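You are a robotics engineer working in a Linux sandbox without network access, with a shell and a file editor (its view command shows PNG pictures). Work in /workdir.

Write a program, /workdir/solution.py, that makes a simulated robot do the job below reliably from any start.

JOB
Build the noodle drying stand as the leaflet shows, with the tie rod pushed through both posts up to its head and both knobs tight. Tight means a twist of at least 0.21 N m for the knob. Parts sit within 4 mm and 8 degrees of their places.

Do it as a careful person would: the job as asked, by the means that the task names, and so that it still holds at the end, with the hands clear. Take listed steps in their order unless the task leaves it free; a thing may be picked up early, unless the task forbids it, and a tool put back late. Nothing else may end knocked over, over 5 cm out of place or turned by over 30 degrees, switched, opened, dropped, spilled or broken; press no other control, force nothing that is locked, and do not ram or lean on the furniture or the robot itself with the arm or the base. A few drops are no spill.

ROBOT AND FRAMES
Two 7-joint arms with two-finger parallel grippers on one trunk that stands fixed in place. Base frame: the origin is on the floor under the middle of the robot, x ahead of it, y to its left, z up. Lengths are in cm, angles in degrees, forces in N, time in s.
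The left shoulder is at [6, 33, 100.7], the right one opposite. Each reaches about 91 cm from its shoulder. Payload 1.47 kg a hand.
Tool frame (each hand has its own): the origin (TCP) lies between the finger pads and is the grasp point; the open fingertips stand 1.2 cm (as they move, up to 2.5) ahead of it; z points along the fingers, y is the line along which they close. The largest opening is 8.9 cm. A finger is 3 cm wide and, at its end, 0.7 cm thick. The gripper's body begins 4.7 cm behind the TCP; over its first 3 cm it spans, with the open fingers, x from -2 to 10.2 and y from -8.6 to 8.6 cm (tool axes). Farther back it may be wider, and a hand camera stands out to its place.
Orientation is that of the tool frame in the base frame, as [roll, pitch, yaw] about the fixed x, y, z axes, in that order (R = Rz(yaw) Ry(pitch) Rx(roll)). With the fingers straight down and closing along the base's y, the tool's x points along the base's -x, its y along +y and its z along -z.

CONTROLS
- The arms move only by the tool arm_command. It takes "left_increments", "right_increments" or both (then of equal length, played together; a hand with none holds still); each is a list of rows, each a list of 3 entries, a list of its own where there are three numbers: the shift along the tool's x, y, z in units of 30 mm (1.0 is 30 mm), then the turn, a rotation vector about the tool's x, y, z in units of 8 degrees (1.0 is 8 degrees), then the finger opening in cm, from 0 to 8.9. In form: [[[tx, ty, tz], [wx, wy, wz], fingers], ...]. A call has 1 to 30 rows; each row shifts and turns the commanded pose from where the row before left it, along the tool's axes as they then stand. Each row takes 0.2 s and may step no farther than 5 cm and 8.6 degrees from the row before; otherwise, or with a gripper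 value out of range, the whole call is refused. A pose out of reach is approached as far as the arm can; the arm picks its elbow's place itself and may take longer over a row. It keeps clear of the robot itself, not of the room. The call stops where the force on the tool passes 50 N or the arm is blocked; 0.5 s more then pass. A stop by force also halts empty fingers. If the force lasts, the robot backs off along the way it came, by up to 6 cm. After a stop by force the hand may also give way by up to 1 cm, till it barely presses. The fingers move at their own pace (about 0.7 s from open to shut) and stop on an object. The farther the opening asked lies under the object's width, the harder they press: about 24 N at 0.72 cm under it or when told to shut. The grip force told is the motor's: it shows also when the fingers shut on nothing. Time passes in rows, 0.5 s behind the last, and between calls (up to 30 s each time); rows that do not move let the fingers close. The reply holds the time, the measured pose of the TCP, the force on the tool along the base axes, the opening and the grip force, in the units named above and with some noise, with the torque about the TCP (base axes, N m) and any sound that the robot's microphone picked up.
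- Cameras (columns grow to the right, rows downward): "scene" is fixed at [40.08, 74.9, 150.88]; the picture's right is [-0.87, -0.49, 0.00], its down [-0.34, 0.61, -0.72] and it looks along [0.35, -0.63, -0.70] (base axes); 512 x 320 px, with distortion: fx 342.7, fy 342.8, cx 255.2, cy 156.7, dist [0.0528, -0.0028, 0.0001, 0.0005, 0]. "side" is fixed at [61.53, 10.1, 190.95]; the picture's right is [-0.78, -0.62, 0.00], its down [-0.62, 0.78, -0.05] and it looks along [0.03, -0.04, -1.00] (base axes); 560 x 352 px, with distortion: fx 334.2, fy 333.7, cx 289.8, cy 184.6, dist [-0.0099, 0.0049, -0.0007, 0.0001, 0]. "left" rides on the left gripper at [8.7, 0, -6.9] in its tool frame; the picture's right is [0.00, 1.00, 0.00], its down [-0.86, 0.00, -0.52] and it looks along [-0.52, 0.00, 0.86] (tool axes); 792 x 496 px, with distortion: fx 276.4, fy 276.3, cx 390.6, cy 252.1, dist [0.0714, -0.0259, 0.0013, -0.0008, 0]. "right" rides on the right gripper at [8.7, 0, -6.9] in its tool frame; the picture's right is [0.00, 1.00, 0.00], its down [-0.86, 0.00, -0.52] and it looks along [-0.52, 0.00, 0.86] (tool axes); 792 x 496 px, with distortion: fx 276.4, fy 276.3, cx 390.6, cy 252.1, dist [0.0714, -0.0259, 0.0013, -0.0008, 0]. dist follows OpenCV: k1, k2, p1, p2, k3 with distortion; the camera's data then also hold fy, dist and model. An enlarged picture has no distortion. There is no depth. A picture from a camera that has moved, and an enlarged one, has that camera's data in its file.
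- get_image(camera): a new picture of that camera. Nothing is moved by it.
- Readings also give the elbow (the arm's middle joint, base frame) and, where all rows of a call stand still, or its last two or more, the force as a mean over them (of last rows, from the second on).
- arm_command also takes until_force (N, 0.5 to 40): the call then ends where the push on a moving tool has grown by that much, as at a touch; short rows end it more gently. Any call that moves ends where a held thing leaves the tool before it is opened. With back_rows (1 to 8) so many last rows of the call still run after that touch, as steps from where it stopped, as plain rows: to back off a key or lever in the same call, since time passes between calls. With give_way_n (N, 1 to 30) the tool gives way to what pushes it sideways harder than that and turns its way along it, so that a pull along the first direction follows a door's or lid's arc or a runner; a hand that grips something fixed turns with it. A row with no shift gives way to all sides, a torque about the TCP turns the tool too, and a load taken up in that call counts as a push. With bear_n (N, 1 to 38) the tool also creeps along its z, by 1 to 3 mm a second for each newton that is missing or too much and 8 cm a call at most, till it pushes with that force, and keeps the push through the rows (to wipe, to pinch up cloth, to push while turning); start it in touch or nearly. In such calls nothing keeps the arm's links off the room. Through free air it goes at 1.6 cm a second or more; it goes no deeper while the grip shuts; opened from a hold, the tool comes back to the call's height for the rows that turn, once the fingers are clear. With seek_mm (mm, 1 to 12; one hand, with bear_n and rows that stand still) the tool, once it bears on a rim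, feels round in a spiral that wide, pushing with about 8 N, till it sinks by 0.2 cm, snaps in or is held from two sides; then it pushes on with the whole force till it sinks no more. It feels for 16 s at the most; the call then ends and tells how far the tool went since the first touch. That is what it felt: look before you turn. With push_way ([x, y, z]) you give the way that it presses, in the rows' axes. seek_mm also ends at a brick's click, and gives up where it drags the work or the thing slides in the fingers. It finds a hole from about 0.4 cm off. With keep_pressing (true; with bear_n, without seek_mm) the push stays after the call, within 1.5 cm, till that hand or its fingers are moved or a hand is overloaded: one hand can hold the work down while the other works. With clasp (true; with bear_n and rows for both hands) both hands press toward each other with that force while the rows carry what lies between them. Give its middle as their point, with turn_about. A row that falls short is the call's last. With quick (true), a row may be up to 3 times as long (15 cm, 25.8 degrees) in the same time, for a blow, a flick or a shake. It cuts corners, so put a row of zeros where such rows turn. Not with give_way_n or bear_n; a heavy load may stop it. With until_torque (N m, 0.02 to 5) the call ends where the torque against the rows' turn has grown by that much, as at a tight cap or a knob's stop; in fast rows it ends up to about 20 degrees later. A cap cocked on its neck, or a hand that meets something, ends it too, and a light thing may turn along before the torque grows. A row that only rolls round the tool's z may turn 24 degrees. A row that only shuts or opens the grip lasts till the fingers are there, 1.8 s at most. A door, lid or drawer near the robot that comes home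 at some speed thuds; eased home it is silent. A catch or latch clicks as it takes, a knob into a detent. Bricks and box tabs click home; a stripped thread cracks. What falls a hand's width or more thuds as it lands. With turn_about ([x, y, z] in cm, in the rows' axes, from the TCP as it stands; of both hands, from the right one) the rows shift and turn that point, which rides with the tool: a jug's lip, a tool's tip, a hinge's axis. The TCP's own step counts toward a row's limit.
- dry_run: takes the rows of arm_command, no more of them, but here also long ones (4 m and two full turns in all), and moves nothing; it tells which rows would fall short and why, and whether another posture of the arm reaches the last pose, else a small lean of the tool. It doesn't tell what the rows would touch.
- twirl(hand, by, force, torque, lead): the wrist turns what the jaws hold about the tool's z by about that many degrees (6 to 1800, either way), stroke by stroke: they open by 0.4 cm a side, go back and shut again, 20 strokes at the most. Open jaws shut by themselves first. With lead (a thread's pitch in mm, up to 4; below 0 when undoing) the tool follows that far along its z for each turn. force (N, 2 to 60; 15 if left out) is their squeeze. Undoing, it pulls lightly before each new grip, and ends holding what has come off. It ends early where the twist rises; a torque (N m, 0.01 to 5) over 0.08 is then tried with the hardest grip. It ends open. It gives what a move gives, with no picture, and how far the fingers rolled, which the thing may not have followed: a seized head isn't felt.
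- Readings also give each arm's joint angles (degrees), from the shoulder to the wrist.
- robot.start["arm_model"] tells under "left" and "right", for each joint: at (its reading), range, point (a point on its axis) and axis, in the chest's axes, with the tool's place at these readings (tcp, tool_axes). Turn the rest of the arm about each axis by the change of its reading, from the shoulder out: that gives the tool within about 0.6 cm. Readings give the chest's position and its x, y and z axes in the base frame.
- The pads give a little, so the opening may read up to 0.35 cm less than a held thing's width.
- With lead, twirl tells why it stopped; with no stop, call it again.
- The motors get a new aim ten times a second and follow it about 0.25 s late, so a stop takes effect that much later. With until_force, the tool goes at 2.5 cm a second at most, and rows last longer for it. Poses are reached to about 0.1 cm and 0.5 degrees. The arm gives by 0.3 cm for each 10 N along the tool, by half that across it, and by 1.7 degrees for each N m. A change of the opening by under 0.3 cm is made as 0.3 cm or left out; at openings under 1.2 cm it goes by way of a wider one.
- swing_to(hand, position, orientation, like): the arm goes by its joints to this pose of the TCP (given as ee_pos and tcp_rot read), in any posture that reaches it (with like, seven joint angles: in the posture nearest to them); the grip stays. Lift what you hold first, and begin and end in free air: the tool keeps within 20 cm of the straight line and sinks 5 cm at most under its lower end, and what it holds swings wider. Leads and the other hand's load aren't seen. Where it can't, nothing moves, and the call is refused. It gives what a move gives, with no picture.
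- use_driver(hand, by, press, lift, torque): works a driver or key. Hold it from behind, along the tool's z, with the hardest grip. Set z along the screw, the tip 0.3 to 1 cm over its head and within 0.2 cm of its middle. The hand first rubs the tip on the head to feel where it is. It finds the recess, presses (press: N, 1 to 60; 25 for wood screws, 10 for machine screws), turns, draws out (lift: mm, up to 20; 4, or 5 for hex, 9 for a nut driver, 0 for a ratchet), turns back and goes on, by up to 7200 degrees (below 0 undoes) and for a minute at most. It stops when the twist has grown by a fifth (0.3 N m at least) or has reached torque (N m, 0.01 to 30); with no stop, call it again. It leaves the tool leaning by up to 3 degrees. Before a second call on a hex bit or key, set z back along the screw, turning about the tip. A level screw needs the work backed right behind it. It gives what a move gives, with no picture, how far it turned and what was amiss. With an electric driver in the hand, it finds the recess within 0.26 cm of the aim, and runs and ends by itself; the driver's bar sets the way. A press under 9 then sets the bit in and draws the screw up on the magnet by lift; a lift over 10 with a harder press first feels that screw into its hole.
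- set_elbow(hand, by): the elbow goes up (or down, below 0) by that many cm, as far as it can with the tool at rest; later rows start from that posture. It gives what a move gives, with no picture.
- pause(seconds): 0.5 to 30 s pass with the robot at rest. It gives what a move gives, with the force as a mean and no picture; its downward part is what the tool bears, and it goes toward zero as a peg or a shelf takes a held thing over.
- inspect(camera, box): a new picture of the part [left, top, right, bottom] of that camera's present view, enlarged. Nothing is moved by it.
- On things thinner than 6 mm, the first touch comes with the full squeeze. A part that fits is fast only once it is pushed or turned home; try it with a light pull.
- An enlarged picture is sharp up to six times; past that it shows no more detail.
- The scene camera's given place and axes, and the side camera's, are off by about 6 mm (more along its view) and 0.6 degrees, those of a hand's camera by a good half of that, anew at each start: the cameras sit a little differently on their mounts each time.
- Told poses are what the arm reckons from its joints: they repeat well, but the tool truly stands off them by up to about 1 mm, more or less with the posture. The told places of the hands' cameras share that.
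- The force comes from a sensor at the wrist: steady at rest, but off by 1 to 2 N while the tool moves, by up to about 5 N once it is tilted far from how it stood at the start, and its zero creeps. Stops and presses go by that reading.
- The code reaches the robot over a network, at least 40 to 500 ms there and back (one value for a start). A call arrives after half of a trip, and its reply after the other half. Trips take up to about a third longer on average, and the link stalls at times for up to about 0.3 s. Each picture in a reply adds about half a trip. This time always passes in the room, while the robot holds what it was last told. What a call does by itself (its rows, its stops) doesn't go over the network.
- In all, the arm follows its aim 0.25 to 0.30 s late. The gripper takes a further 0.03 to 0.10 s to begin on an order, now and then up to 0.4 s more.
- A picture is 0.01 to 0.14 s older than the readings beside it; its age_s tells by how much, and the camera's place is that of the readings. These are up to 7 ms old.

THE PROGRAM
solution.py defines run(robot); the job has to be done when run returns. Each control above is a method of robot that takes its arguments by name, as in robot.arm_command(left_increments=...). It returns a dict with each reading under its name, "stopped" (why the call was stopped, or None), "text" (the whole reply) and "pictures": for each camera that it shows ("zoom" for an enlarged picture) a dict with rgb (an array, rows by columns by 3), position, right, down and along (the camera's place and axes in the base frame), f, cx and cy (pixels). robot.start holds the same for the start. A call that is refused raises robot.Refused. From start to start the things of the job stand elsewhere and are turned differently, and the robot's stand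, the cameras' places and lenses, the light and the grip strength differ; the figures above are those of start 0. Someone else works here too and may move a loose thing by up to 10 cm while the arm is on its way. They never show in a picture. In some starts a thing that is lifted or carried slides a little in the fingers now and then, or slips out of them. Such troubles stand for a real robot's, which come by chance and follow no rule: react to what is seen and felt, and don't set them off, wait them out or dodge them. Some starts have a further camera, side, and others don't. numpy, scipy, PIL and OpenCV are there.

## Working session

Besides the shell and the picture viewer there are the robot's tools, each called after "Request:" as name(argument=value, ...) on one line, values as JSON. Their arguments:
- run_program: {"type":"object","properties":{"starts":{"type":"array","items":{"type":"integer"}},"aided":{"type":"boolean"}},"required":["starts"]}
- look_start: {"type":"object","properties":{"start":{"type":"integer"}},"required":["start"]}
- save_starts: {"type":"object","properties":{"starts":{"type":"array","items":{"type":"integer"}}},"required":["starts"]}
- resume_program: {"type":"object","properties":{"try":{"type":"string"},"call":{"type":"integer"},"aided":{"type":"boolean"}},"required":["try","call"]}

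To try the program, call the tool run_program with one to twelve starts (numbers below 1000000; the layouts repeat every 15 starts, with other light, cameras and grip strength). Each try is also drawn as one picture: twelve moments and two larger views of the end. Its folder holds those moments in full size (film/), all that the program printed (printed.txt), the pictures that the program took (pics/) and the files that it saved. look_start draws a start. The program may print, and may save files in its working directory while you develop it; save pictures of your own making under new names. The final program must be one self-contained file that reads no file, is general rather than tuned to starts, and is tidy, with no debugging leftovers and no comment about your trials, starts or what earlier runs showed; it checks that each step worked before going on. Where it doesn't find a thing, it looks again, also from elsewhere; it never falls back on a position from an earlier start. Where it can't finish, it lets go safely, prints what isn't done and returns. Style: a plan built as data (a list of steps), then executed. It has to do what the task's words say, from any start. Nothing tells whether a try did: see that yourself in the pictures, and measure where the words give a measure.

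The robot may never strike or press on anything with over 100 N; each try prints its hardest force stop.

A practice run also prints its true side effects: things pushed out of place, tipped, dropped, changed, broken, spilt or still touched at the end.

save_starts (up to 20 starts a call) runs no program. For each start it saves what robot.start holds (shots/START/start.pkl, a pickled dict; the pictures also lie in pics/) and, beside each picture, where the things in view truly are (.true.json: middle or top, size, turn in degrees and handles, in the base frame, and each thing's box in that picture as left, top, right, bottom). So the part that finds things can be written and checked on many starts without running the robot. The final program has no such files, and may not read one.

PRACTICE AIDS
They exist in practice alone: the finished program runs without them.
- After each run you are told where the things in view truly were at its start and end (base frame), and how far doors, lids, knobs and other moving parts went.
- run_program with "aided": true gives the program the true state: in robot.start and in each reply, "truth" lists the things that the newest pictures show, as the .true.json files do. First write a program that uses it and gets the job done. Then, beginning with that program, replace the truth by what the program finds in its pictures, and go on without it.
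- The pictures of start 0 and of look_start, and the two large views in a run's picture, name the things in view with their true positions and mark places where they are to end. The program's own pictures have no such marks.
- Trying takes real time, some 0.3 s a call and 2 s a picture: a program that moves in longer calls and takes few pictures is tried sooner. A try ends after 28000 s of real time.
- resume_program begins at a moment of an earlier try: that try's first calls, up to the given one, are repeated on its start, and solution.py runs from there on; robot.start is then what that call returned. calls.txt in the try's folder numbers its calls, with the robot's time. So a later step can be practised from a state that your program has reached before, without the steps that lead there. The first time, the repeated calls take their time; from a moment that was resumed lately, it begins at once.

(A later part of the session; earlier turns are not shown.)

Request:
run_program(starts=[120,121,122,123,124,127,129,140,141,130,131,132], aided=true)

```text
start 120: the program ran to its end; ended at 1283 s after 651 calls; force stops 0; side effects: none; picture: runs/039_start120/film.png
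truly, at the start (base frame, cm): base board middle [70.9, 2.5, 75.7], turned -87.0 degrees; post middle [67.5, -19.5, 75.1], turned -87.0 degrees; notched bar middle [79.6, -29.6, 75.0], turned -86.0 degrees; post middle [70.1, -24.3, 75.1], turned -91.0 degrees; notched bar middle [74.7, -34.6, 75.0], turned -89.0 degrees; tie rod middle [71.9, -44.0, 75.8], turned -99.0 degrees; drying rod middle [73.2, 44.5, 75.8], turned -97.0 degrees; drying rod middle [72.6, 40.4, 75.8], turned -97.0 degrees; drying rod middle [72.1, 36.3, 75.8], turned -97.0 degrees; drying rod middle [71.5, 32.0, 75.8], turned -97.0 degrees; drying rod middle [71.0, 27.9, 75.8], turned -97.0 degrees; drying rod middle [70.4, 23.7, 75.8], turned -97.0 degrees; flour pan middle [86.5, 4.2, 75.1], turned -89.0 degrees; knob middle [59.0, 15.1, 75.1], turned -80.0 degrees; knob middle [56.8, -1.3, 75.1], turned -95.0 degrees; rod holder middle [71.8, 34.2, 74.9], turned -97.0 degrees
truly, at the end (base frame, cm): base board middle [70.9, 2.5, 75.7], turned -87.0 degrees; post middle [70.1, 15.5, 86.1], turned -87.0 degrees; notched bar middle [70.2, 15.5, 94.9], turned -87.0 degrees; post middle [71.6, -10.4, 86.1], turned -86.0 degrees; notched bar middle [71.6, -10.5, 94.9], turned -87.0 degrees; tie rod middle [70.9, 1.9, 84.3], turned 3.0 degrees; drying rod middle [74.6, 2.7, 95.5], turned -177.0 degrees; drying rod middle [61.3, 2.0, 95.5], turned -177.0 degrees; drying rod middle [77.4, 2.9, 95.5], turned -177.0 degrees; drying rod middle [64.3, 2.2, 95.5], turned -177.0 degrees; drying rod middle [80.4, 3.1, 95.5], turned -177.0 degrees; drying rod middle [67.3, 2.3, 95.5], turned -177.0 degrees; flour pan middle [70.9, 2.4, 78.0], turned -87.0 degrees; knob middle [70.1, 15.5, 97.0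], turned -30.0 degrees; knob middle [71.6, -10.4, 97.0], turned -62.0 degrees
The stand is built.
end at call 651 t 1283 cpu 91

start 121: the program ran to its end; ended at 1642 s after 763 calls; force stops 0; side effects: none; picture: runs/039_start121/film.png
truly, at the start (base frame, cm): base board middle [70.9, -0.9, 75.7], turned -88.0 degrees; post middle [73.4, -21.2, 75.1], turned -88.0 degrees; notched bar middle [71.2, -32.0, 75.0], turned -93.0 degrees; post middle [71.0, -27.2, 75.1], turned -89.0 degrees; notched bar middle [65.4, -38.7, 75.0], turned -87.0 degrees; tie rod middle [70.2, -47.3, 75.8], turned -101.0 degrees; drying rod middle [69.6, 47.3, 75.8], turned -88.0 degrees; drying rod middle [69.8, 43.2, 75.8], turned -88.0 degrees; drying rod middle [69.9, 39.0, 75.8], turned -88.0 degrees; drying rod middle [70.1, 34.7, 75.8], turned -88.0 degrees; drying rod middle [70.2, 30.6, 75.8], turned -88.0 degrees; drying rod middle [70.4, 26.3, 75.8], turned -88.0 degrees; flour pan middle [86.7, 11.2, 75.1], turned -87.0 degrees; knob middle [58.2, 6.5, 75.1], turned -77.0 degrees; knob middle [58.9, -2.9, 75.1], turned -103.0 degrees
truly, at the end (base frame, cm): base board middle [70.9, -0.9, 75.7], turned -88.0 degrees; post middle [70.5, 12.1, 86.1], turned -88.0 degrees; notched bar middle [70.5, 12.1, 94.9], turned -88.0 degrees; post middle [71.4, -13.9, 86.1], turned -87.0 degrees; notched bar middle [71.4, -13.9, 94.9], turned -88.0 degrees; tie rod middle [71.0, -1.5, 84.4], turned 2.0 degrees; drying rod middle [74.5, -0.7, 95.5], turned -178.0 degrees; drying rod middle [61.4, -1.0, 95.5], turned -178.0 degrees; drying rod middle [77.5, -0.6, 95.5], turned -178.0 degrees; drying rod middle [64.3, -0.9, 95.5], turned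 -178.0 degrees; drying rod middle [80.5, -0.5, 95.5], turned -178.0 degrees; drying rod middle [67.3, -0.9, 95.5], turned -178.0 degrees; flour pan middle [71.0, -0.9, 78.0], turned -88.0 degrees; knob middle [71.4, -13.9, 97.0], turned 32.0 degrees; knob middle [70.5, 12.1, 97.0], turned -19.0 degrees
left post: the post slipped out of the fingers
   at call 63
left knob on its stud: the knob slipped out of the fingers
   at call 283
right knob on its stud: no loose knob is in sight
   at call 418
The stand is built.
end at call 763 t 1642 cpu 139

start 122: the program ran to its end; ended at 1189 s after 633 calls; force stops 0; side effects: none; picture: runs/039_start122/film.png
truly, at the start (base frame, cm): base board middle [70.9, -1.0, 75.7], turned -87.0 degrees; post middle [70.3, -21.4, 75.1], turned -86.0 degrees; notched bar middle [77.2, -31.5, 75.0], turned -91.0 degrees; post middle [69.7, -26.8, 75.1], turned -89.0 degrees; notched bar middle [77.1, -37.3, 75.0], turned -91.0 degrees; tie rod middle [74.6, -45.1, 75.8], turned -103.0 degrees; drying rod middle [73.5, 41.2, 75.8], turned -89.0 degrees; drying rod middle [73.6, 37.1, 75.8], turned -89.0 degrees; drying rod middle [73.7, 32.9, 75.8], turned -89.0 degrees; drying rod middle [73.8, 28.6, 75.8], turned -89.0 degrees; drying rod middle [73.9, 24.5, 75.8], turned -89.0 degrees; drying rod middle [74.0, 20.3, 75.8], turned -89.0 degrees; flour pan middle [86.8, 5.6, 75.1], turned -95.0 degrees; knob middle [57.7, 2.9, 75.1], turned -92.0 degrees; knob middle [58.6, -6.1, 75.1], turned -119.0 degrees
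truly, at the end (base frame, cm): base board middle [70.9, -1.0, 75.7], turned -87.0 degrees; post middle [70.3, 11.9, 86.1], turned -86.0 degrees; notched bar middle [70.3, 11.9, 94.9], turned -87.0 degrees; post middle [71.6, -14.0, 86.1], turned -86.0 degrees; notched bar middle [71.6, -14.0, 94.9], turned -87.0 degrees; tie rod middle [71.0, -1.6, 84.3], turned 3.0 degrees; drying rod middle [74.6, -0.8, 95.5], turned -177.0 degrees; drying rod middle [61.4, -1.5, 95.5], turned -177.0 degrees; drying rod middle [77.6, -0.5, 95.5], turned -177.0 degrees; drying rod middle [64.3, -1.3, 95.5], turned -177.0 degrees; drying rod middle [80.5, -0.5, 95.5], turned -177.0 degrees; drying rod middle [67.3, -1.2, 95.5], turned -177.0 degrees; flour pan middle [71.1, -1.0, 78.0], turned -87.0 degrees; knob middle [70.3, 11.9, 97.0], turned -33.0 degrees; knob middle [71.6, -14.0, 97.0], turned -86.0 degrees
The stand is built.
end at call 633 t 1189 cpu 85

start 123: the program ran to its end; ended at 908 s after 448 calls; force stops 0; side effects: dr knob1 on the floor; picture: runs/039_start123/film.png
truly, at the start (base frame, cm): base board middle [70.7, 0.8, 75.7], turned -88.0 degrees; post middle [70.9, -19.6, 75.1], turned -83.0 degrees; notched bar middle [72.2, -31.3, 75.0], turned -89.0 degrees; post middle [68.3, -26.2, 75.1], turned -85.0 degrees; notched bar middle [74.6, -39.1, 75.0], turned -91.0 degrees; tie rod middle [72.2, -45.6, 75.8], turned -99.0 degrees; drying rod middle [76.0, 44.5, 75.8], turned -107.0 degrees; drying rod middle [74.8, 40.5, 75.8], turned -107.0 degrees; drying rod middle [73.6, 36.5, 75.8], turned -107.0 degrees; drying rod middle [72.4, 32.4, 75.8], turned -107.0 degrees; drying rod middle [71.2, 28.4, 75.8], turned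 -107.0 degrees; drying rod middle [69.9, 24.3, 75.8], turned -107.0 degrees; flour pan middle [88.0, 3.7, 75.1], turned -87.0 degrees; knob middle [58.6, 10.7, 75.1], turned -98.0 degrees; knob middle [56.5, -1.0, 75.1], turned -82.0 degrees
truly, at the end (base frame, cm): base board middle [70.7, 0.8, 75.7], turned -88.0 degrees; post middle [70.1, 13.8, 86.1], turned -89.0 degrees; notched bar middle [70.1, 13.8, 94.9], turned -90.0 degrees; post middle [71.2, -12.2, 86.1], turned -88.0 degrees; notched bar middle [71.3, -12.3, 94.9], turned -88.0 degrees; tie rod middle [70.7, 0.2, 84.4], turned 2.0 degrees; drying rod middle [76.0, 44.5, 75.8], turned -107.0 degrees; drying rod middle [74.8, 40.5, 75.8], turned -107.0 degrees; drying rod middle [73.6, 36.5, 75.8], turned -107.0 degrees; drying rod middle [72.4, 32.4, 75.8], turned -107.0 degrees; drying rod middle [71.2, 28.5, 75.8], turned -107.0 degrees; drying rod middle [69.9, 24.4, 75.8], turned -107.0 degrees; flour pan middle [70.7, 0.7, 78.0], turned -88.0 degrees; knob middle [60.3, -7.6, 1.5], turned 7.0 degrees; knob middle [70.1, 13.8, 97.0], turned -20.0 degrees
left knob on its stud: the left hand could not get to [ 68.8  12.4 103.1]
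   at call 254
right knob on its stud: no loose knob is in sight
   at call 377
right knob on its stud: no loose knob is in sight
   at call 391
right knob on its stud: no loose knob is in sight
   at call 405
right knob on its stud: no loose knob is in sight
   at call 419
right knob on its stud: no loose knob is in sight
   at call 433
right knob on its stud: no loose knob is in sight
   at call 447
Not done: right knob on its stud, right knob tight, posts upright, tie rod still up to its head, drying rod at -3.6 cm, drying rod at +9.6 cm, drying rod at -6.6 cm, drying rod at +6.6 cm, drying rod at -9.6 cm, drying rod at +3.6 cm, last look, hands clear
end at call 447 t 908 cpu 80

start 124: the program ran to its end; ended at 1426 s after 668 calls; force stops 0; side effects: none; picture: runs/039_start124/film.png
truly, at the start (base frame, cm): base board middle [70.7, 1.3, 75.7], turned -90.0 degrees; post middle [66.0, -17.5, 75.1], turned -90.0 degrees; notched bar middle [70.8, -31.5, 75.0], turned -90.0 degrees; post middle [73.5, -25.7, 75.1], turned -100.0 degrees; notched bar middle [68.6, -38.6, 75.0], turned -106.0 degrees; tie rod middle [76.8, -46.5, 75.8], turned -89.0 degrees; drying rod middle [74.7, 46.7, 75.8], turned -86.0 degrees; drying rod middle [75.0, 42.6, 75.8], turned -86.0 degrees; drying rod middle [75.3, 38.4, 75.8], turned -86.0 degrees; drying rod middle [75.6, 34.1, 75.8], turned -86.0 degrees; drying rod middle [75.9, 30.0, 75.8], turned -86.0 degrees; drying rod middle [76.2, 25.7, 75.8], turned -86.0 degrees; flour pan middle [85.8, -5.2, 75.1], turned -90.0 degrees; knob middle [56.8, 2.8, 75.1], turned -72.0 degrees; knob middle [57.0, 8.7, 75.1], turned -98.0 degrees
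truly, at the end (base frame, cm): base board middle [70.7, 1.3, 75.7], turned -90.0 degrees; post middle [70.6, -11.7, 86.1], turned -90.0 degrees; notched bar middle [70.8, 14.3, 94.9], turned -90.0 degrees; post middle [70.8, 14.3, 86.1], turned -90.0 degrees; notched bar middle [70.6, -11.7, 94.9], turned -91.0 degrees; tie rod middle [70.7, 0.7, 84.3], turned 0.0 degrees; drying rod middle [74.4, 1.5, 95.5], turned 180.0 degrees; drying rod middle [61.2, 1.5, 95.5], turned 180.0 degrees; drying rod middle [77.2, 1.4, 95.5], turned 180.0 degrees; drying rod middle [64.1, 1.5, 95.5], turned 180.0 degrees; drying rod middle [80.4, 1.3, 95.5], turned 180.0 degrees; drying rod middle [67.1, 1.4, 95.5], turned 180.0 degrees; flour pan middle [70.9, 1.4, 78.0], turned -90.0 degrees; knob middle [70.6, -11.7, 97.0], turned -41.0 degrees; knob middle [70.8, 14.3, 97.0], turned -45.0 degrees
The stand is built.
end at call 668 t 1426 cpu 91

start 127: the program ran to its end; ended at 1331 s after 682 calls; force stops 0; side effects: none; picture: runs/039_start127/film.png
truly, at the start (base frame, cm): base board middle [70.4, 2.3, 75.7], turned -86.0 degrees; post middle [72.2, -20.5, 75.1], turned -85.0 degrees; notched bar middle [72.2, -32.7, 75.0], turned -89.0 degrees; post middle [67.3, -26.5, 75.1], turned -89.0 degrees; notched bar middle [71.7, -37.1, 75.0], turned -89.0 degrees; tie rod middle [73.4, -45.9, 75.8], turned -75.0 degrees; drying rod middle [77.2, 45.0, 75.8], turned -94.0 degrees; drying rod middle [76.9, 40.9, 75.8], turned -94.0 degrees; drying rod middle [76.6, 36.7, 75.8], turned -94.0 degrees; drying rod middle [76.4, 32.4, 75.8], turned -94.0 degrees; drying rod middle [76.1, 28.3, 75.8], turned -94.0 degrees; drying rod middle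 [75.8, 24.0, 75.8], turned -94.0 degrees; flour pan middle [86.6, 3.3, 75.1], turned -85.0 degrees; knob middle [58.0, 7.0, 75.1], turned -93.0 degrees; knob middle [55.5, -2.9, 75.1], turned -81.0 degrees; rod holder middle [76.5, 34.6, 74.9], turned -94.0 degrees
truly, at the end (base frame, cm): base board middle [70.4, 2.3, 75.7], turned -86.0 degrees; post middle [69.4, 15.2, 86.1], turned -85.0 degrees; notched bar middle [69.3, 15.2, 94.9], turned -85.0 degrees; post middle [71.4, -10.7, 86.1], turned -85.0 degrees; notched bar middle [71.3, -10.7, 94.9], turned -85.0 degrees; tie rod middle [70.4, 1.6, 84.3], turned 5.0 degrees; drying rod middle [74.0, 2.5, 95.5], turned -176.0 degrees; drying rod middle [60.8, 1.4, 95.5], turned -176.0 degrees; drying rod middle [77.0, 2.8, 95.5], turned -176.0 degrees; drying rod middle [63.7, 1.7, 95.5], turned -175.0 degrees; drying rod middle [80.0, 3.0, 95.5], turned -176.0 degrees; drying rod middle [66.8, 2.0, 95.5], turned -176.0 degrees; flour pan middle [70.5, 2.3, 78.0], turned -85.0 degrees; knob middle [69.4, 15.2, 97.0], turned -59.0 degrees; knob middle [71.4, -10.7, 97.0], turned -45.0 degrees
The stand is built.
end at call 682 t 1331 cpu 88

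start 129: the program ran to its end; ended at 1504 s after 755 calls; force stops 0; side effects: none; picture: runs/039_start129/film.png
truly, at the start (base frame, cm): base board middle [70.9, 0.6, 75.7], turned -95.0 degrees; post middle [74.4, -21.3, 75.1], turned -86.0 degrees; notched bar middle [70.0, -32.6, 75.0], turned -91.0 degrees; post middle [69.4, -27.4, 75.1], turned -90.0 degrees; notched bar middle [72.8, -40.3, 75.0], turned -88.0 degrees; tie rod middle [70.4, -47.8, 75.8], turned -102.0 degrees; drying rod middle [75.2, 46.6, 75.8], turned -101.0 degrees; drying rod middle [74.4, 42.5, 75.8], turned -101.0 degrees; drying rod middle [73.6, 38.4, 75.8], turned -101.0 degrees; drying rod middle [72.8, 34.2, 75.8], turned -101.0 degrees; drying rod middle [72.0, 30.1, 75.8], turned -101.0 degrees; drying rod middle [71.2, 25.9, 75.8], turned -101.0 degrees; flour pan middle [87.5, 2.7, 75.1], turned -91.0 degrees; knob middle [58.1, 12.1, 75.1], turned -92.0 degrees; knob middle [55.8, -3.1, 75.1], turned -90.0 degrees; rod holder middle [73.2, 36.3, 74.9], turned -101.0 degrees
truly, at the end (base frame, cm): base board middle [70.9, 0.6, 75.7], turned -95.0 degrees; post middle [72.1, 13.5, 86.1], turned -95.0 degrees; notched bar middle [72.1, 13.5, 94.9], turned -95.0 degrees; post middle [69.7, -12.4, 86.1], turned -95.0 degrees; notched bar middle [69.7, -12.4, 94.9], turned -95.0 degrees; tie rod middle [70.8, 0.0, 84.3], turned -5.0 degrees; drying rod middle [74.5, 0.4, 95.5], turned 175.0 degrees; drying rod middle [61.4, 1.5, 95.5], turned 175.0 degrees; drying rod middle [77.5, 0.1, 95.5], turned 175.0 degrees; drying rod middle [64.4, 1.0, 95.5], turned 175.0 degrees; drying rod middle [80.4, -0.2, 95.5], turned 175.0 degrees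; drying rod middle [67.4, 1.0, 95.5], turned 175.0 degrees; flour pan middle [70.9, 0.6, 78.0], turned -95.0 degrees; knob middle [72.1, 13.5, 97.0], turned -39.0 degrees; knob middle [69.7, -12.4, 97.0], turned -64.0 degrees
left post: the post slipped out of the fingers
   at call 62
left knob on its stud: the left hand has no clear way to [ 71.3  13.  103.4]
   at call 282
The stand is built.
end at call 755 t 1504 cpu 102

start 140: the program ran to its end; ended at 1457 s after 696 calls; force stops 0; side effects: none; picture: runs/039_start140/film.png
truly, at the start (base frame, cm): base board middle [70.6, 2.5, 75.7], turned -87.0 degrees; post middle [68.7, -17.3, 75.1], turned -90.0 degrees; notched bar middle [65.6, -32.1, 75.0], turned -91.0 degrees; post middle [73.2, -24.7, 75.1], turned -93.0 degrees; notched bar middle [76.2, -38.8, 75.0], turned -86.0 degrees; tie rod middle [72.2, -45.8, 75.8], turned -83.0 degrees; drying rod middle [71.4, 45.9, 75.8], turned -74.0 degrees; drying rod middle [72.5, 41.9, 75.8], turned -74.0 degrees; drying rod middle [73.6, 37.9, 75.8], turned -74.0 degrees; drying rod middle [74.8, 33.8, 75.8], turned -74.0 degrees; drying rod middle [75.9, 29.8, 75.8], turned -74.0 degrees; drying rod middle [77.1, 25.7, 75.8], turned -74.0 degrees; flour pan middle [88.8, -7.4, 75.1], turned -90.0 degrees; knob middle [56.9, 10.1, 75.1], turned -77.0 degrees; knob middle [56.1, 0.9, 75.1], turned -110.0 degrees
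truly, at the end (base frame, cm): base board middle [70.7, 2.5, 75.7], turned -87.0 degrees; post middle [70.1, 15.4, 86.1], turned -88.0 degrees; notched bar middle [70.1, 15.5, 94.9], turned -87.0 degrees; post middle [71.2, -10.6, 86.1], turned -87.0 degrees; notched bar middle [71.2, -10.6, 94.9], turned -88.0 degrees; tie rod middle [70.7, 1.8, 84.4], turned 2.0 degrees; drying rod middle [74.3, 2.5, 95.5], turned -178.0 degrees; drying rod middle [61.1, 2.0, 95.5], turned -178.0 degrees; drying rod middle [77.3, 2.6, 95.5], turned -178.0 degrees; drying rod middle [64.0, 2.1, 95.5], turned -177.0 degrees; drying rod middle [80.2, 2.8, 95.5], turned -178.0 degrees; drying rod middle [67.1, 2.3, 95.5], turned -178.0 degrees; flour pan middle [70.7, 2.5, 78.0], turned -87.0 degrees; knob middle [70.1, 15.5, 97.0], turned -16.0 degrees; knob middle [71.2, -10.6, 97.0], turned -86.0 degrees
The stand is built.
end at call 696 t 1457 cpu 102

start 141: the program ran to its end; ended at 705 s after 338 calls; force stops 0; side effects: none; picture: runs/039_start141/film.png
truly, at the start (base frame, cm): base board middle [70.6, 1.8, 75.7], turned -94.0 degrees; post middle [65.4, -21.5, 75.1], turned -88.0 degrees; notched bar middle [70.8, -31.5, 75.0], turned -90.0 degrees; post middle [71.7, -26.5, 75.1], turned -92.0 degrees; notched bar middle [68.8, -36.9, 75.0], turned -90.0 degrees; tie rod middle [73.6, -43.6, 75.8], turned -83.0 degrees; drying rod middle [76.9, 46.3, 75.8], turned -89.0 degrees; drying rod middle [77.0, 42.2, 75.8], turned -89.0 degrees; drying rod middle [77.1, 38.0, 75.8], turned -89.0 degrees; drying rod middle [77.1, 33.7, 75.8], turned -89.0 degrees; drying rod middle [77.2, 29.6, 75.8], turned -89.0 degrees; drying rod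 middle [77.3, 25.3, 75.8], turned -89.0 degrees; flour pan middle [86.6, -5.8, 75.1], turned -86.0 degrees; knob middle [57.5, 5.1, 75.1], turned -85.0 degrees; knob middle [56.6, -7.2, 75.1], turned -56.0 degrees
truly, at the end (base frame, cm): base board middle [70.6, 1.8, 75.7], turned -94.0 degrees; post middle [71.6, 14.8, 86.1], turned -94.0 degrees; notched bar middle [70.8, -31.5, 75.0], turned -90.0 degrees; post middle [70.1, -10.6, 86.2], turned -94.0 degrees; notched bar middle [68.8, -36.9, 75.0], turned -90.0 degrees; tie rod middle [71.4, -1.5, 83.1], turned -7.0 degrees; drying rod middle [76.9, 46.3, 75.8], turned -89.0 degrees; drying rod middle [77.0, 42.2, 75.8], turned -89.0 degrees; drying rod middle [77.1, 38.0, 75.8], turned -89.0 degrees; drying rod middle [77.1, 33.7, 75.8], turned -89.0 degrees; drying rod middle [77.2, 29.6, 75.8], turned -89.0 degrees; drying rod middle [77.3, 25.3, 75.8], turned -89.0 degrees; flour pan middle [70.6, 1.9, 78.0], turned -94.0 degrees; knob middle [57.5, 5.1, 75.1], turned -85.0 degrees; knob middle [56.6, -7.2, 75.1], turned -56.0 degrees
tie rod through the left post: the tie rod does not slide in
   at call 169
tie rod through the left post: the fingers did not close on the tie rod
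   at call 202
tie rod through the left post: the fingers did not close on the tie rod
   at call 234
tie rod through the left post: the fingers did not close on the tie rod
   at call 266
tie rod through the left post: the tie rod slipped out of the fingers
   at call 300
tie rod through the left post: the fingers did not close on the tie rod
   at call 332
Not done: tie rod through the left post, tie rod up to its head, left bar, right bar, left knob on its stud, left knob tight, right knob on its stud, right knob tight, posts upright, tie rod still up to its head, drying rod at -3.6 cm, drying rod at +9.6 cm, drying rod at -6.6 cm, drying rod at +6.6 cm, drying rod at -9.6 cm, drying rod at +3.6 cm, last look, hands clear
end at call 338 t 705 cpu 75

start 130: the program ran to its end; ended at 1318 s after 664 calls; force stops 0; side effects: none; picture: runs/039_start130/film.png
truly, at the start (base frame, cm): base board middle [71.5, -1.8, 75.7], turned -91.0 degrees; post middle [68.3, -21.2, 75.1], turned -91.0 degrees; notched bar middle [72.7, -31.6, 75.0], turned -89.0 degrees; post middle [72.8, -26.7, 75.1], turned -90.0 degrees; notched bar middle [66.7, -38.4, 75.0], turned -81.0 degrees; tie rod middle [73.2, -46.4, 75.8], turned -84.0 degrees; drying rod middle [72.7, 44.4, 75.8], turned -84.0 degrees; drying rod middle [73.1, 40.3, 75.8], turned -84.0 degrees; drying rod middle [73.5, 36.1, 75.8], turned -84.0 degrees; drying rod middle [74.0, 31.9, 75.8], turned -84.0 degrees; drying rod middle [74.4, 27.8, 75.8], turned -84.0 degrees; drying rod middle [74.8, 23.5, 75.8], turned -84.0 degrees; flour pan middle [86.3, 1.0, 75.1], turned -90.0 degrees; knob middle [58.8, 8.9, 75.1], turned -53.0 degrees; knob middle [59.0, 1.1, 75.1], turned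 -72.0 degrees
truly, at the end (base frame, cm): base board middle [71.5, -1.8, 75.7], turned -91.0 degrees; post middle [71.7, 11.2, 86.1], turned -91.0 degrees; notched bar middle [71.7, 11.3, 94.9], turned -91.0 degrees; post middle [71.3, -14.7, 86.1], turned -90.0 degrees; notched bar middle [71.3, -14.8, 94.9], turned -91.0 degrees; tie rod middle [71.5, -2.4, 84.3], turned -1.0 degrees; drying rod middle [75.1, -1.8, 95.5], turned 179.0 degrees; drying rod middle [61.9, -1.5, 95.5], turned 179.0 degrees; drying rod middle [78.1, -1.8, 95.5], turned 179.0 degrees; drying rod middle [64.8, -1.6, 95.5], turned 179.0 degrees; drying rod middle [81.0, -1.9, 95.5], turned 179.0 degrees; drying rod middle [67.8, -1.6, 95.5], turned 179.0 degrees; flour pan middle [71.6, -1.8, 78.0], turned -91.0 degrees; knob middle [71.7, 11.2, 97.0], turned 11.0 degrees; knob middle [71.3, -14.7, 97.0], turned -41.0 degrees
left knob on its stud: the fingers met something on their way to the knob
   at call 254
The stand is built.
end at call 664 t 1318 cpu 102

start 131: the program ran to its end; ended at 1420 s after 757 calls; force stops 0; side effects: none; picture: runs/039_start131/film.png
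truly, at the start (base frame, cm): base board middle [69.5, 2.0, 75.7], turned -93.0 degrees; post middle [67.7, -17.5, 75.1], turned -89.0 degrees; notched bar middle [72.4, -32.4, 75.0], turned -93.0 degrees; post middle [74.1, -25.1, 75.1], turned -77.0 degrees; notched bar middle [71.4, -38.3, 75.0], turned -88.0 degrees; tie rod middle [75.8, -44.5, 75.8], turned -91.0 degrees; drying rod middle [74.6, 45.8, 75.8], turned -85.0 degrees; drying rod middle [75.0, 41.7, 75.8], turned -85.0 degrees; drying rod middle [75.3, 37.5, 75.8], turned -85.0 degrees; drying rod middle [75.7, 33.2, 75.8], turned -85.0 degrees; drying rod middle [76.1, 29.1, 75.8], turned -85.0 degrees; drying rod middle [76.4, 24.9, 75.8], turned -85.0 degrees; flour pan middle [86.2, 2.8, 75.1], turned -95.0 degrees; knob middle [57.6, 5.1, 75.1], turned -77.0 degrees; knob middle [56.1, -5.8, 75.1], turned -89.0 degrees
truly, at the end (base frame, cm): base board middle [69.5, 2.0, 75.7], turned -93.0 degrees; post middle [70.1, 14.9, 86.1], turned -93.0 degrees; notched bar middle [70.2, 14.9, 94.9], turned -93.0 degrees; post middle [68.9, -11.0, 86.1], turned -92.0 degrees; notched bar middle [68.9, -11.0, 94.9], turned -93.0 degrees; tie rod middle [69.5, 1.4, 84.3], turned -3.0 degrees; drying rod middle [73.2, 1.8, 95.5], turned 177.0 degrees; drying rod middle [60.0, 2.5, 95.5], turned 177.0 degrees; drying rod middle [76.2, 1.7, 95.5], turned 177.0 degrees; drying rod middle [63.0, 2.3, 95.5], turned 177.0 degrees; drying rod middle [79.1, 1.5, 95.5], turned 177.0 degrees; drying rod middle [65.9, 2.1, 95.5], turned 177.0 degrees; flour pan middle [69.6, 2.0, 78.0], turned -93.0 degrees; knob middle [70.1, 14.9, 97.0], turned -15.0 degrees; knob middle [68.9, -11.0, 97.0], turned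 -60.0 degrees
right post: the post slipped out of the fingers
   at call 87
left bar: the bar slipped out of the fingers
   at call 227
right knob on its stud: the knob is not seen where it should be
   at call 412
The stand is built.
end at call 756 t 1420 cpu 125

start 132: the program ran to its end; ended at 1582 s after 772 calls; force stops 0; side effects: none; picture: runs/039_start132/film.png
truly, at the start (base frame, cm): base board middle [69.5, 2.4, 75.7], turned -90.0 degrees; post middle [67.2, -19.9, 75.1], turned -90.0 degrees; notched bar middle [75.1, -31.4, 75.0], turned -86.0 degrees; post middle [68.9, -26.0, 75.1], turned -87.0 degrees; notched bar middle [69.6, -37.8, 75.0], turned -92.0 degrees; tie rod middle [80.7, -45.0, 75.8], turned -79.0 degrees; drying rod middle [74.7, 47.6, 75.8], turned -99.0 degrees; drying rod middle [74.0, 43.5, 75.8], turned -99.0 degrees; drying rod middle [73.4, 39.4, 75.8], turned -99.0 degrees; drying rod middle [72.7, 35.2, 75.8], turned -99.0 degrees; drying rod middle [72.0, 31.1, 75.8], turned -99.0 degrees; drying rod middle [71.3, 26.9, 75.8], turned -99.0 degrees; flour pan middle [85.7, -5.8, 75.1], turned -85.0 degrees; knob middle [56.4, 8.2, 75.1], turned -109.0 degrees; knob middle [57.4, -8.4, 75.1], turned -98.0 degrees
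truly, at the end (base frame, cm): base board middle [69.5, 2.4, 75.7], turned -90.0 degrees; post middle [69.6, 15.4, 86.1], turned -90.0 degrees; notched bar middle [69.6, 15.4, 94.9], turned -90.0 degrees; post middle [69.5, -10.6, 86.1], turned -89.0 degrees; notched bar middle [69.5, -10.6, 94.9], turned -90.0 degrees; tie rod middle [69.5, 1.8, 84.3], turned 0.0 degrees; drying rod middle [73.1, 2.4, 95.5], turned 180.0 degrees; drying rod middle [59.9, 2.6, 95.5], turned 180.0 degrees; drying rod middle [76.1, 2.4, 95.5], turned 180.0 degrees; drying rod middle [63.0, 2.3, 95.5], turned 180.0 degrees; drying rod middle [79.1, 2.4, 95.5], turned 180.0 degrees; drying rod middle [65.9, 2.4, 95.5], turned 180.0 degrees; flour pan middle [69.7, 2.5, 78.0], turned -90.0 degrees; knob middle [69.6, 15.4, 97.0], turned -51.0 degrees; knob middle [69.5, -10.6, 97.0], turned -61.0 degrees
tie rod still up to its head: the tie rod is not in up to its head
   at call 549
The stand is built.
end at call 772 t 1582 cpu 105
```

```bash
cd /workdir; python3 dev/final.py runs/039_start*; cat dev/sec.sh; dev/sec.sh 039_start123 238 290 230
```

```text
039_start120 post×2 [-0.07 0.04 -0.01] bar×2 [0.03 0.04 0.02] tie×1 [-0.03 -0.1 -0.04] rod×6 [-0.08 0.07 0.03] pan×1 [-0.01 -0.1  0.06] knob×2 [-0.07 0.04 0.03]
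039_start121 post×2 [ 0.06 0.03 -0.01] bar×2 [0.06 0.03 0.02] tie×1 [ 0.08 -0.1  0.06] rod×6 [0.1 0.24 0.03] pan×1 [ 0.1 -0.  0.06] knob×2 [0.06 0.03 0.03]
039_start122 post×2 [ 0.1 -0.07 -0.01] bar×2 [ 0.1 -0.07 0.02] tie×1 [ 0.07 -0.1 -0.04] rod×6 [0.12 0.14 0.03] pan×1 [ 0.2 -0.01 0.06] knob×2 [ 0.1 -0.07 0.03]
039_start123 post×2 [-0.08 0.03 -0.01] bar×2 [ 0.07 -0.13 0.02] tie×1 [-0.02 -0.1  0.06] rod×6 [ 0.45 43.45 -19.67] pan×1 [-0.  -0.1  0.06] knob×2 [-10.73  5.  -95.47]
039_start124 post×2 [-0.05 0.02 -0.01] bar×2 [ 0.05 -0.02 0.02] tie×1 [ 0.01 -0.1 -0.04] rod×6 [0.1 0.24 0.03] pan×1 [0.2 0.1 0.06] knob×2 [ 0.05 -0.02 0.03]
039_start127 post×2 [-0.  -0.06 -0.01] bar×2 [-0.1 -0.05 0.02] tie×1 [-0.05 -0.2 -0.04] rod×6 [-0.04 -0.16 0.03] pan×1 [ 0.1 -0.01 0.06] knob×2 [-0.  -0.06 0.03]
039_start129 post×2 [ 0.01 -0.08 -0.01] bar×2 [ 0.01 -0.08 0.02] tie×1 [-0.04 -0.11 -0.04] rod×6 [ 0.09 -0.2  0.03] pan×1 [0.  0.  0.06] knob×2 [ 0.01 -0.08 0.03]
039_start130 post×2 [-0.  0.08 -0.01] bar×2 [-0.  0.12 0.02] tie×1 [ 0.01 -0.1 -0.04] rod×6 [-0.1  0.14 0.03] pan×1 [0.1 0.  0.06] knob×2 [-0.  0.08 0.03]
039_start131 post×2 [ 0.02 -0.07 -0.01] bar×2 [ 0.12 -0.06 0.02] tie×1 [ 0.03 -0.1 -0.04] rod×6 [0.09 0.07 0.03] pan×1 [0.1 0.  0.06] knob×2 [ 0.02 -0.07 0.03]
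039_start132 post×2 [ 0.1  0.02 -0.01] bar×2 [0.1 0.02 0.02] tie×1 [ 0.  -0.1 -0.04] rod×6 [0.  0.2 0.03] pan×1 [0.2 0.1 0.06] knob×2 [0.1 0.02 0.03]
039_start140 post×2 [-0.1 -0.13 -0.01] bar×2 [-0.1 -0.13 0.02] tie×1 [-0.03 -0.2  0.06] rod×6 [-0.  -0.2  0.03] pan×1 [ 0.  -0.  0.06] knob×2 [-0.1 -0.13 0.03]
039_start141 post×2 [ 0.39 0.58 -0.01] bar×2 [ 0.99 -25.75 -19.88] tie×1 [ 1.04 -2.73 -1.24] rod×6 [ -0.52 44.84 -19.67] pan×1 [-0.01 0.1  0.06] knob×2 [-13.3 -10.63 -21.87]
#!/bin/bash
# sec.sh RUN fromcall tocall [width]: log between two calls, without the stock lines
sed -e 's/ q \[[^]]*\]//' -e "s/'push_way[^]]*\]//" -e 's/  */ /g' /workdir/runs/$1/log.txt | awk -v a=$2 -v b=$3 '/^ #/{n=substr($1,2)+0} n>=a && n<=b' | grep -v '^\* stock\|^\* loose\| swing ' | sed -e 's/arm_c //' -e 's/the force on the tool changed by as much.*/F/' -e 's/measure //' -e 's/\[ /[/g' -e 's/ \]/]/g' | cut -c1-${4:-190}
 #238 470s r [70.42 -12.08 101.02] f [-0.4 -0.3 0.1] tq [0.04 -0.03 0.03] gap 3.43 3 
* board 0.89 204 [0.02 -0.01 0.01 0. -0. 0.02]
* bar 0.73 735 [0.05 0.05 -0.02 0.3 0.01 -0.18] | est-true [-0.11 0.01 0.07] notched bar yaw -88.0 tilt 0
* bar on board [0.05 -12.97 16.99 0.4 0.1 -0.3]
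* bar 0.73 734 [0. 0. -0. 0.1 -0. -0.] | est-true [-0.11 0.01 0.07] notched bar yaw -88.0 tilt 0
* bar lies [0.05 0.02 -0.06] 0.59
 #241 473s r [70.41 -12.11 108.01] f [-0.4 0. 0.1] tq [0.01 -0.02 0.01] gap 3.43 2 
 #243 478s l [52.85 5.93 107.99] f [-0.2 -1.1 -0.5] tq [-0.05 -0.05 0.15] gap 0.0 3 
===== left knob on its stud from call 244 t 482
 #246 490s l [60.2 18.75 85.04] f [-0.5 -0.9 -0.3] tq [0.04 -0.06 0.13] gap 4.0 15 
* knob 0.73 33 [0.02 -0.02 -0. -0. 0. 1.5] | est-true [-0.04 0.05 0.06] knob yaw -98.0 tilt 0
 #248 494s l [57.02 11.42 81.02] f [-0.5 -0.9 -0.2] tq [0.05 -0.04 0.12] gap 4.0 11 
* knob 0.71 98 [0.01 0.02 0.03 -0. 0. 0.] | est-true [-0.02 0.04 0.09] knob yaw -98.0 tilt 0
 #250 496s l [57.05 11.44 79.5] f [-0.5 -0.6 0.] tq [0.04 -0.02 0.11] gap 4.0 1 
 #251 498s l [57.06 11.36 77.11] f [-0.4 -0.9 -0.1] tq [0.05 -0.02 0.12] gap 4.0 5 {'until_force': 5} 
 #252 499s l [57.06 11.37 77.11] f [-0.3 -1. 0.1] tq [0.08 -0.01 0.14] gap 2.93 1 
 #253 501s l [57.04 11.4 81.09] f [-0.4 -0.9 -0.3] tq [0.04 -0.04 0.13] gap 2.93 3 
 #254 505s l [64.1 9.67 100.66] f [-1. -0.7 0.1] tq [0.05 -0.02 0.09] gap 2.93 21 ['left hand out of reach, approached as far as the arm can: row 14 (row 14: joint 1, 6 at its end (1 is at the shoulder); short by 0.3 cm and 2.0 de
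!!!!! trouble at call 254 the left hand could not get to [68.8 12.4 103.1] | go:793 < move:961 < start_knob:1802 < carry_out:1951
 #255 506s l [64.17 9.8 100.6] f [-1. -0.9 -0.1] tq [0.06 -0.05 0.08] gap 2.93 27 ['left hand out of reach, approached as far as the arm can: row 2 (row 2: joint 1, 6 at its end (1 is at the shoulder); short by 1.4 cm and 6.0 degr
 #256 507s l [64.19 9.84 100.63] f [-1.1 -1.2 -0.1] tq [0.09 -0.1 0.11] gap 3.72 1 ['heard: thud']
 #257 511s l [61.46 9.33 105.44] f [-1.2 -0.8 0.] tq [0.05 -0.08 0.06] gap 3.72 13 {'until_force': 8} ['left hand out of reach, approached as far as the arm can: row 13 (row 13: joint 1, 6 at its end (1 is at the shoulder); short 
 #258 512s l [61.41 9.55 107.93] f [-1. -0.8 -0.1] tq [0.05 -0.08 0.07] gap 3.72 1 
* board 0.99 427 [-0.01 -0.01 -0.01 0. 0. -0.06]
* views board | est-true [-0.11 -0.03 0.17] base board yaw -88.0 tilt 0
===== left knob on its stud from call 273 t 539
 #275 548s l [51.28 -7.19 85.25] f [0.6 -0.2 0.1] tq [0.03 0.1 0.] gap 4.05 6 
* knob 0.81 114 [0.11 0.01 -0. 0. -0. 0.] | est-true [-0.01 -0.09 0.05] knob yaw -82.0 tilt 0
 #277 551s l [55.74 -0.75 81.32] f [0.5 -0.4 0.2] tq [0.05 0.08 -0.01] gap 4.05 3 
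* knob 0.79 209 [-0.02 0. -0.03 0. -0. 0.] | est-true [-0.01 -0.07 0.03] knob yaw -82.0 tilt 0
 #279 553s l [55.76 -0.59 79.75] f [0.5 0. 0.4] tq [0. 0.1 -0.02] gap 4.05 1 
 #280 555s l [55.8 -0.61 77.26] f [0.4 -0.3 0.] tq [0.03 0.07 0.] gap 4.05 5 {'until_force': 5} 
 #281 556s l [55.79 -0.6 77.27] f [0.2 -0.1 0.2] tq [0.03 0.05 0.01] gap 2.93 1 
 #282 558s l [55.72 -0.54 81.25] f [0.3 0. -0.2] tq [0. 0.04 -0.03] gap 2.93 3 
 #283 562s l [69.43 12.92 103.25] f [0.3 -0.8 0.7] tq [0.09 0.09 0.03] gap 2.93 19 
 #285 569s r [55.01 0.97 99.83] f [-0.2 -0.2 0.2] tq [-0.02 0.02 -0.02] gap 3.43 3 
* board 0.99 288 [-0.01 0.01 -0.01 0. -0. 0.07]
* bar 0.81 721 [-0. -0. 0.05 -0.84 0.14 0.04] | est-true [-0.05 -0.03 0.12] notched bar yaw -88.0 tilt 0
* bar on board [-0.02 12.8 17.07 0.25 0.08 -0.21]
 #288 571s l [69.45 13.09 101.34] f [0.1 -0.3 0.2] tq [0. 0.03 0.01] gap 2.93 1 
* board 0.99 283 [0.03 -0. -0.02 0. -0. -0.]
* bar 0.83 706 [0.01 -0. -0. -0.18 -0.03 -0.04] | est-true [-0.02 -0.03 0.1] notched bar yaw -88.0 tilt 0
* bar on board [-0.01 12.8 17.07 0.08 0.05 -0.25]
* knob 0.89 195 [0.01 0.08 0.1 0.38 -0.2 0.01] | est-true [0.03 -0.01 0.1] knob yaw -9.0 tilt 0
* aim error [0.01 0.14 0.01 0.46 0.09 0.21]
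```

```bash
cd /workdir && ls && wc -l src/*.py && cat src/40_motion.py
```

```text
__pycache__
bak
build.sh
dbuild.sh
dev
lay.py
pics
runs
shots
solution.py
src
start0
  110 src/10_geom.py
  192 src/20_models.py
  228 src/30_vision.py
  151 src/35_search.py
  164 src/40_motion.py
  285 src/50_job.py
  337 src/55_handling.py
  233 src/60_steps.py
  206 src/65_knobs.py
   58 src/90_plan.py
 1964 total

# ---------------------------------------------------------------- the arms

PLAIN_POSTURE, JOINT_EASE = np.array([0, 10, 0, 100, 0, 45, 0]), np.array([350, 240, 120, 200, 180, 140, 180])


def facing(yaw, lean=0.0):
    """Tool orientation: fingers down, camera toward yaw, then the fingers leant that way too."""
    return rot(Z, yaw) @ rot(Y, -lean) @ np.diag([1.0, -1.0, -1.0])


class Arm:
    """An arm's joints and lengths."""

    def __init__(self, model, chest):
        self.points, self.axes, self.zero = np.add(model["point"], chest), model["axis"], np.array(model["at"])
        self.tool = pose(np.add(model["tcp"], chest), np.transpose(model["tool_axes"]))
        self.low, self.high = np.transpose(model["range"]) + [[22], [-22]]
        self.low[5] = -45       # bent back farther, the camera would meet the forearm
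        self.shoulder, elbow, wrist = self.points[[0, 3, 4]]
        self.length = np.linalg.norm(elbow - self.shoulder) + np.linalg.norm(wrist - elbow)
        self.wrist = apply(inv(self.tool), wrist)

    def reaches(self, T, spare=1.0):
        """Whether the arm has that much length to spare at the pose, with the wrist not wound up."""
        d = T[:3, 3] + self.wrist[2] * T[:3, 2] - self.shoulder
        length = np.hypot(d @ T[:3, 2], np.linalg.norm(np.cross(d, T[:3, 2])) - np.hypot(*self.wrist[:2]))
        return length < self.length - spare and (apart(T, facing(heading(d), 45)) < 140 or T[2, 2] < -0.9)

    def tool_at(self, joints):
        T = np.eye(4)
        for point, axis, turn in zip(self.points, self.axes, joints - self.zero):
            T = T @ about(point, rot(axis, turn))
        return T @ self.tool

    def posture(self, first, last):
        """Joint angles for the first pose from which the last is reached with the elbow up and every joint
        far from its ends; and whether both poses can be had that way."""
        def solve(goal, seed):
            def misfit(joints):
                return np.r_[untwist(inv(goal) @ self.tool_at(joints)), (joints - PLAIN_POSTURE) / JOINT_EASE]
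            return least_squares(misfit, seed, bounds=(self.low, self.high), ftol=1e-3, x_scale=30)

        turn = -np.sign(self.shoulder[1]) * heading(last[:3, 3] - self.shoulder)
        ends = [solve(last, [turn, 20, 0, 100, roll, 50, -roll]) for roll in (0, 110, -110)]
        start, end = min(((solve(first, end.x), end) for end in ends), key=lambda pair: pair[0].cost + pair[1].cost)
        return start.x, np.abs(np.r_[start.fun[:6], end.fun[:6]]).max() < 0.2


class Hand:
    """One arm with its gripper and camera."""

    def __init__(self, rig, side):
        self.rig, self.side, self.sign = rig, side, 1 if side == "left" else -1
        self.mount, self.opening, self.load, self.trail = Mount(), 8.9, None, []
        self.arm = Arm(rig.robot.start["arm_model"][side], rig.robot.start["chest position"])

    def read(self, reply):
        R = Rotation.from_euler("xyz", reply[self.side + "_tcp_rot"], degrees=True).as_matrix()
        self.T = pose(reply[self.side + "_ee_pos"], R)
        self.force, self.torque, self.joints = (np.array(reply[self.side + key], float)
                                                for key in ("_ft_force", "_wrist_torque", "_joint angles"))
        self.gap = reply[self.side + "_finger_gap"]

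    def miss(self, goal):
        return np.linalg.norm(self.T[:3, 3] - goal[:3, 3])

    def rows(self, goals, step, turn):
        rows, here = [], self.command
        for goal in goals:
            shift, spin = goal[:3, 3] - here[:3, 3], rotvec(inv(here) @ goal)
            n = int(max(np.linalg.norm(shift) / step, np.linalg.norm(spin) / turn)) + 1
            rows += [[(shift @ between(here, goal, i / n)[:3, :3] / n / 3).tolist(), (spin / n / 8).tolist(),
                      self.opening] for i in range(n)]
            here = goal
        return rows

    def arrive(self, goal):
        """Reckons the commanded pose: the servo's small errors are averaged, larger ones made up for at once."""
        near = self.miss(goal) < 0.2 and apart(self.T, goal) < 1
        self.command = between(goal, self.T, 0.25) if near else self.T

    def play(self, rows, **options):
        """Runs the rows; returns why they were stopped, if they were."""
        way = [self.command]
        for shift, spin, _ in rows:
            way.append(way[-1] @ twist(np.r_[np.multiply(shift, 3), np.multiply(spin, 8)]))
        stopped = self.rig.call("arm_command", **{self.side + "_increments": rows}, **options)["stopped"]
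        if stopped:
            fine = [between(a, b, share / 8) for a, b in zip(way, way[1:]) for share in range(8)] + way[-1:]
            last = int(np.argmin([self.miss(T) + apart(self.T, T) / 10 for T in fine]))
            way = fine[:last:8] + [fine[last]]
        self.trail += way[1:]
        self.arrive(way[-1])
        if self.load and ("left the tool" in (stopped or "") or self.gap < self.load.gap - 0.25):
            self.trail = []
            raise Slipped(f"the {self.load.name} slipped out of the fingers")
        return stopped

    def go(self, *goals, step=4.0, turn=8.0, within=0.4):
        """Moves straight through the poses; any stop on the way is trouble."""
        for _ in range(3):
            rows = self.rows(goals, step, turn)
            for first in range(0, len(rows), 30):
                stopped = self.play(rows[first:first + 30])
                if stopped:
                    raise Trouble(f"the {self.side} hand was stopped: {stopped}")
            goals = goals[-1:]
            if not within < self.miss(goals[0]) < 3:
                break
        if self.miss(goals[0]) > 1.0:
            raise Trouble(f"the {self.side} hand could not get to {goals[0][:3, 3].round(1)}")

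    def feel(self, goal, force, step=0.25):
        """Moves slowly toward the pose until the push has grown by that force; tells whether it did."""
        step = max(step, self.miss(goal) / 28)
        return bool(self.play(self.rows([goal], step, 2.0), until_force=force))

    def still(self, rows=1):
        return [[[0, 0, 0], [0, 0, 0], self.opening]] * rows

    def grip(self, opening):
        self.opening = float(np.clip(opening, 0, 8.9))
        self.play(self.still())

    def swing(self, goal, next_goal):
        """Goes by the joints to a pose in free air, in a posture that suits the pose to come."""
        like = self.arm.posture(goal, next_goal)[0].tolist()
        try:
            self.rig.call("swing_to", hand=self.side, position=goal[:3, 3].tolist(), like=like,
                          orientation=Rotation.from_matrix(goal[:3, :3]).as_euler("xyz", degrees=True).tolist())
            self.arrive(goal)
        except Trouble:
            self.go(goal)


class Rig:
    """The robot's two hands, kept up to date with every reply."""

    def __init__(self, robot):
        self.robot, self.moved = robot, False
        self.left, self.right = self.hands = [Hand(self, side) for side in ("left", "right")]
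        for hand in self.hands:
            hand.read(robot.start)
            hand.command = hand.T

    def call(self, name, **arguments):
        if self.moved and name == "get_image":
            time.sleep(0.6)     # a picture is older than its readings, so the arms have to be at rest
        self.moved = name != "get_image"
        try:
            reply = getattr(self.robot, name)(**arguments)
        except self.robot.Refused as refusal:
            raise Trouble(f"{name} was refused: {refusal}")
        if "left_ee_pos" in reply:
            for hand in self.hands:
                hand.read(reply)
        return reply

    def view(self, hand, picture):
        return View(picture, hand.mount, {h.side: h.T for h in self.hands}, {h.side: h.gap for h in self.hands})

    def look(self, hand):
        return self.view(hand, self.call("get_image", camera=hand.side)["pictures"][hand.side])
```

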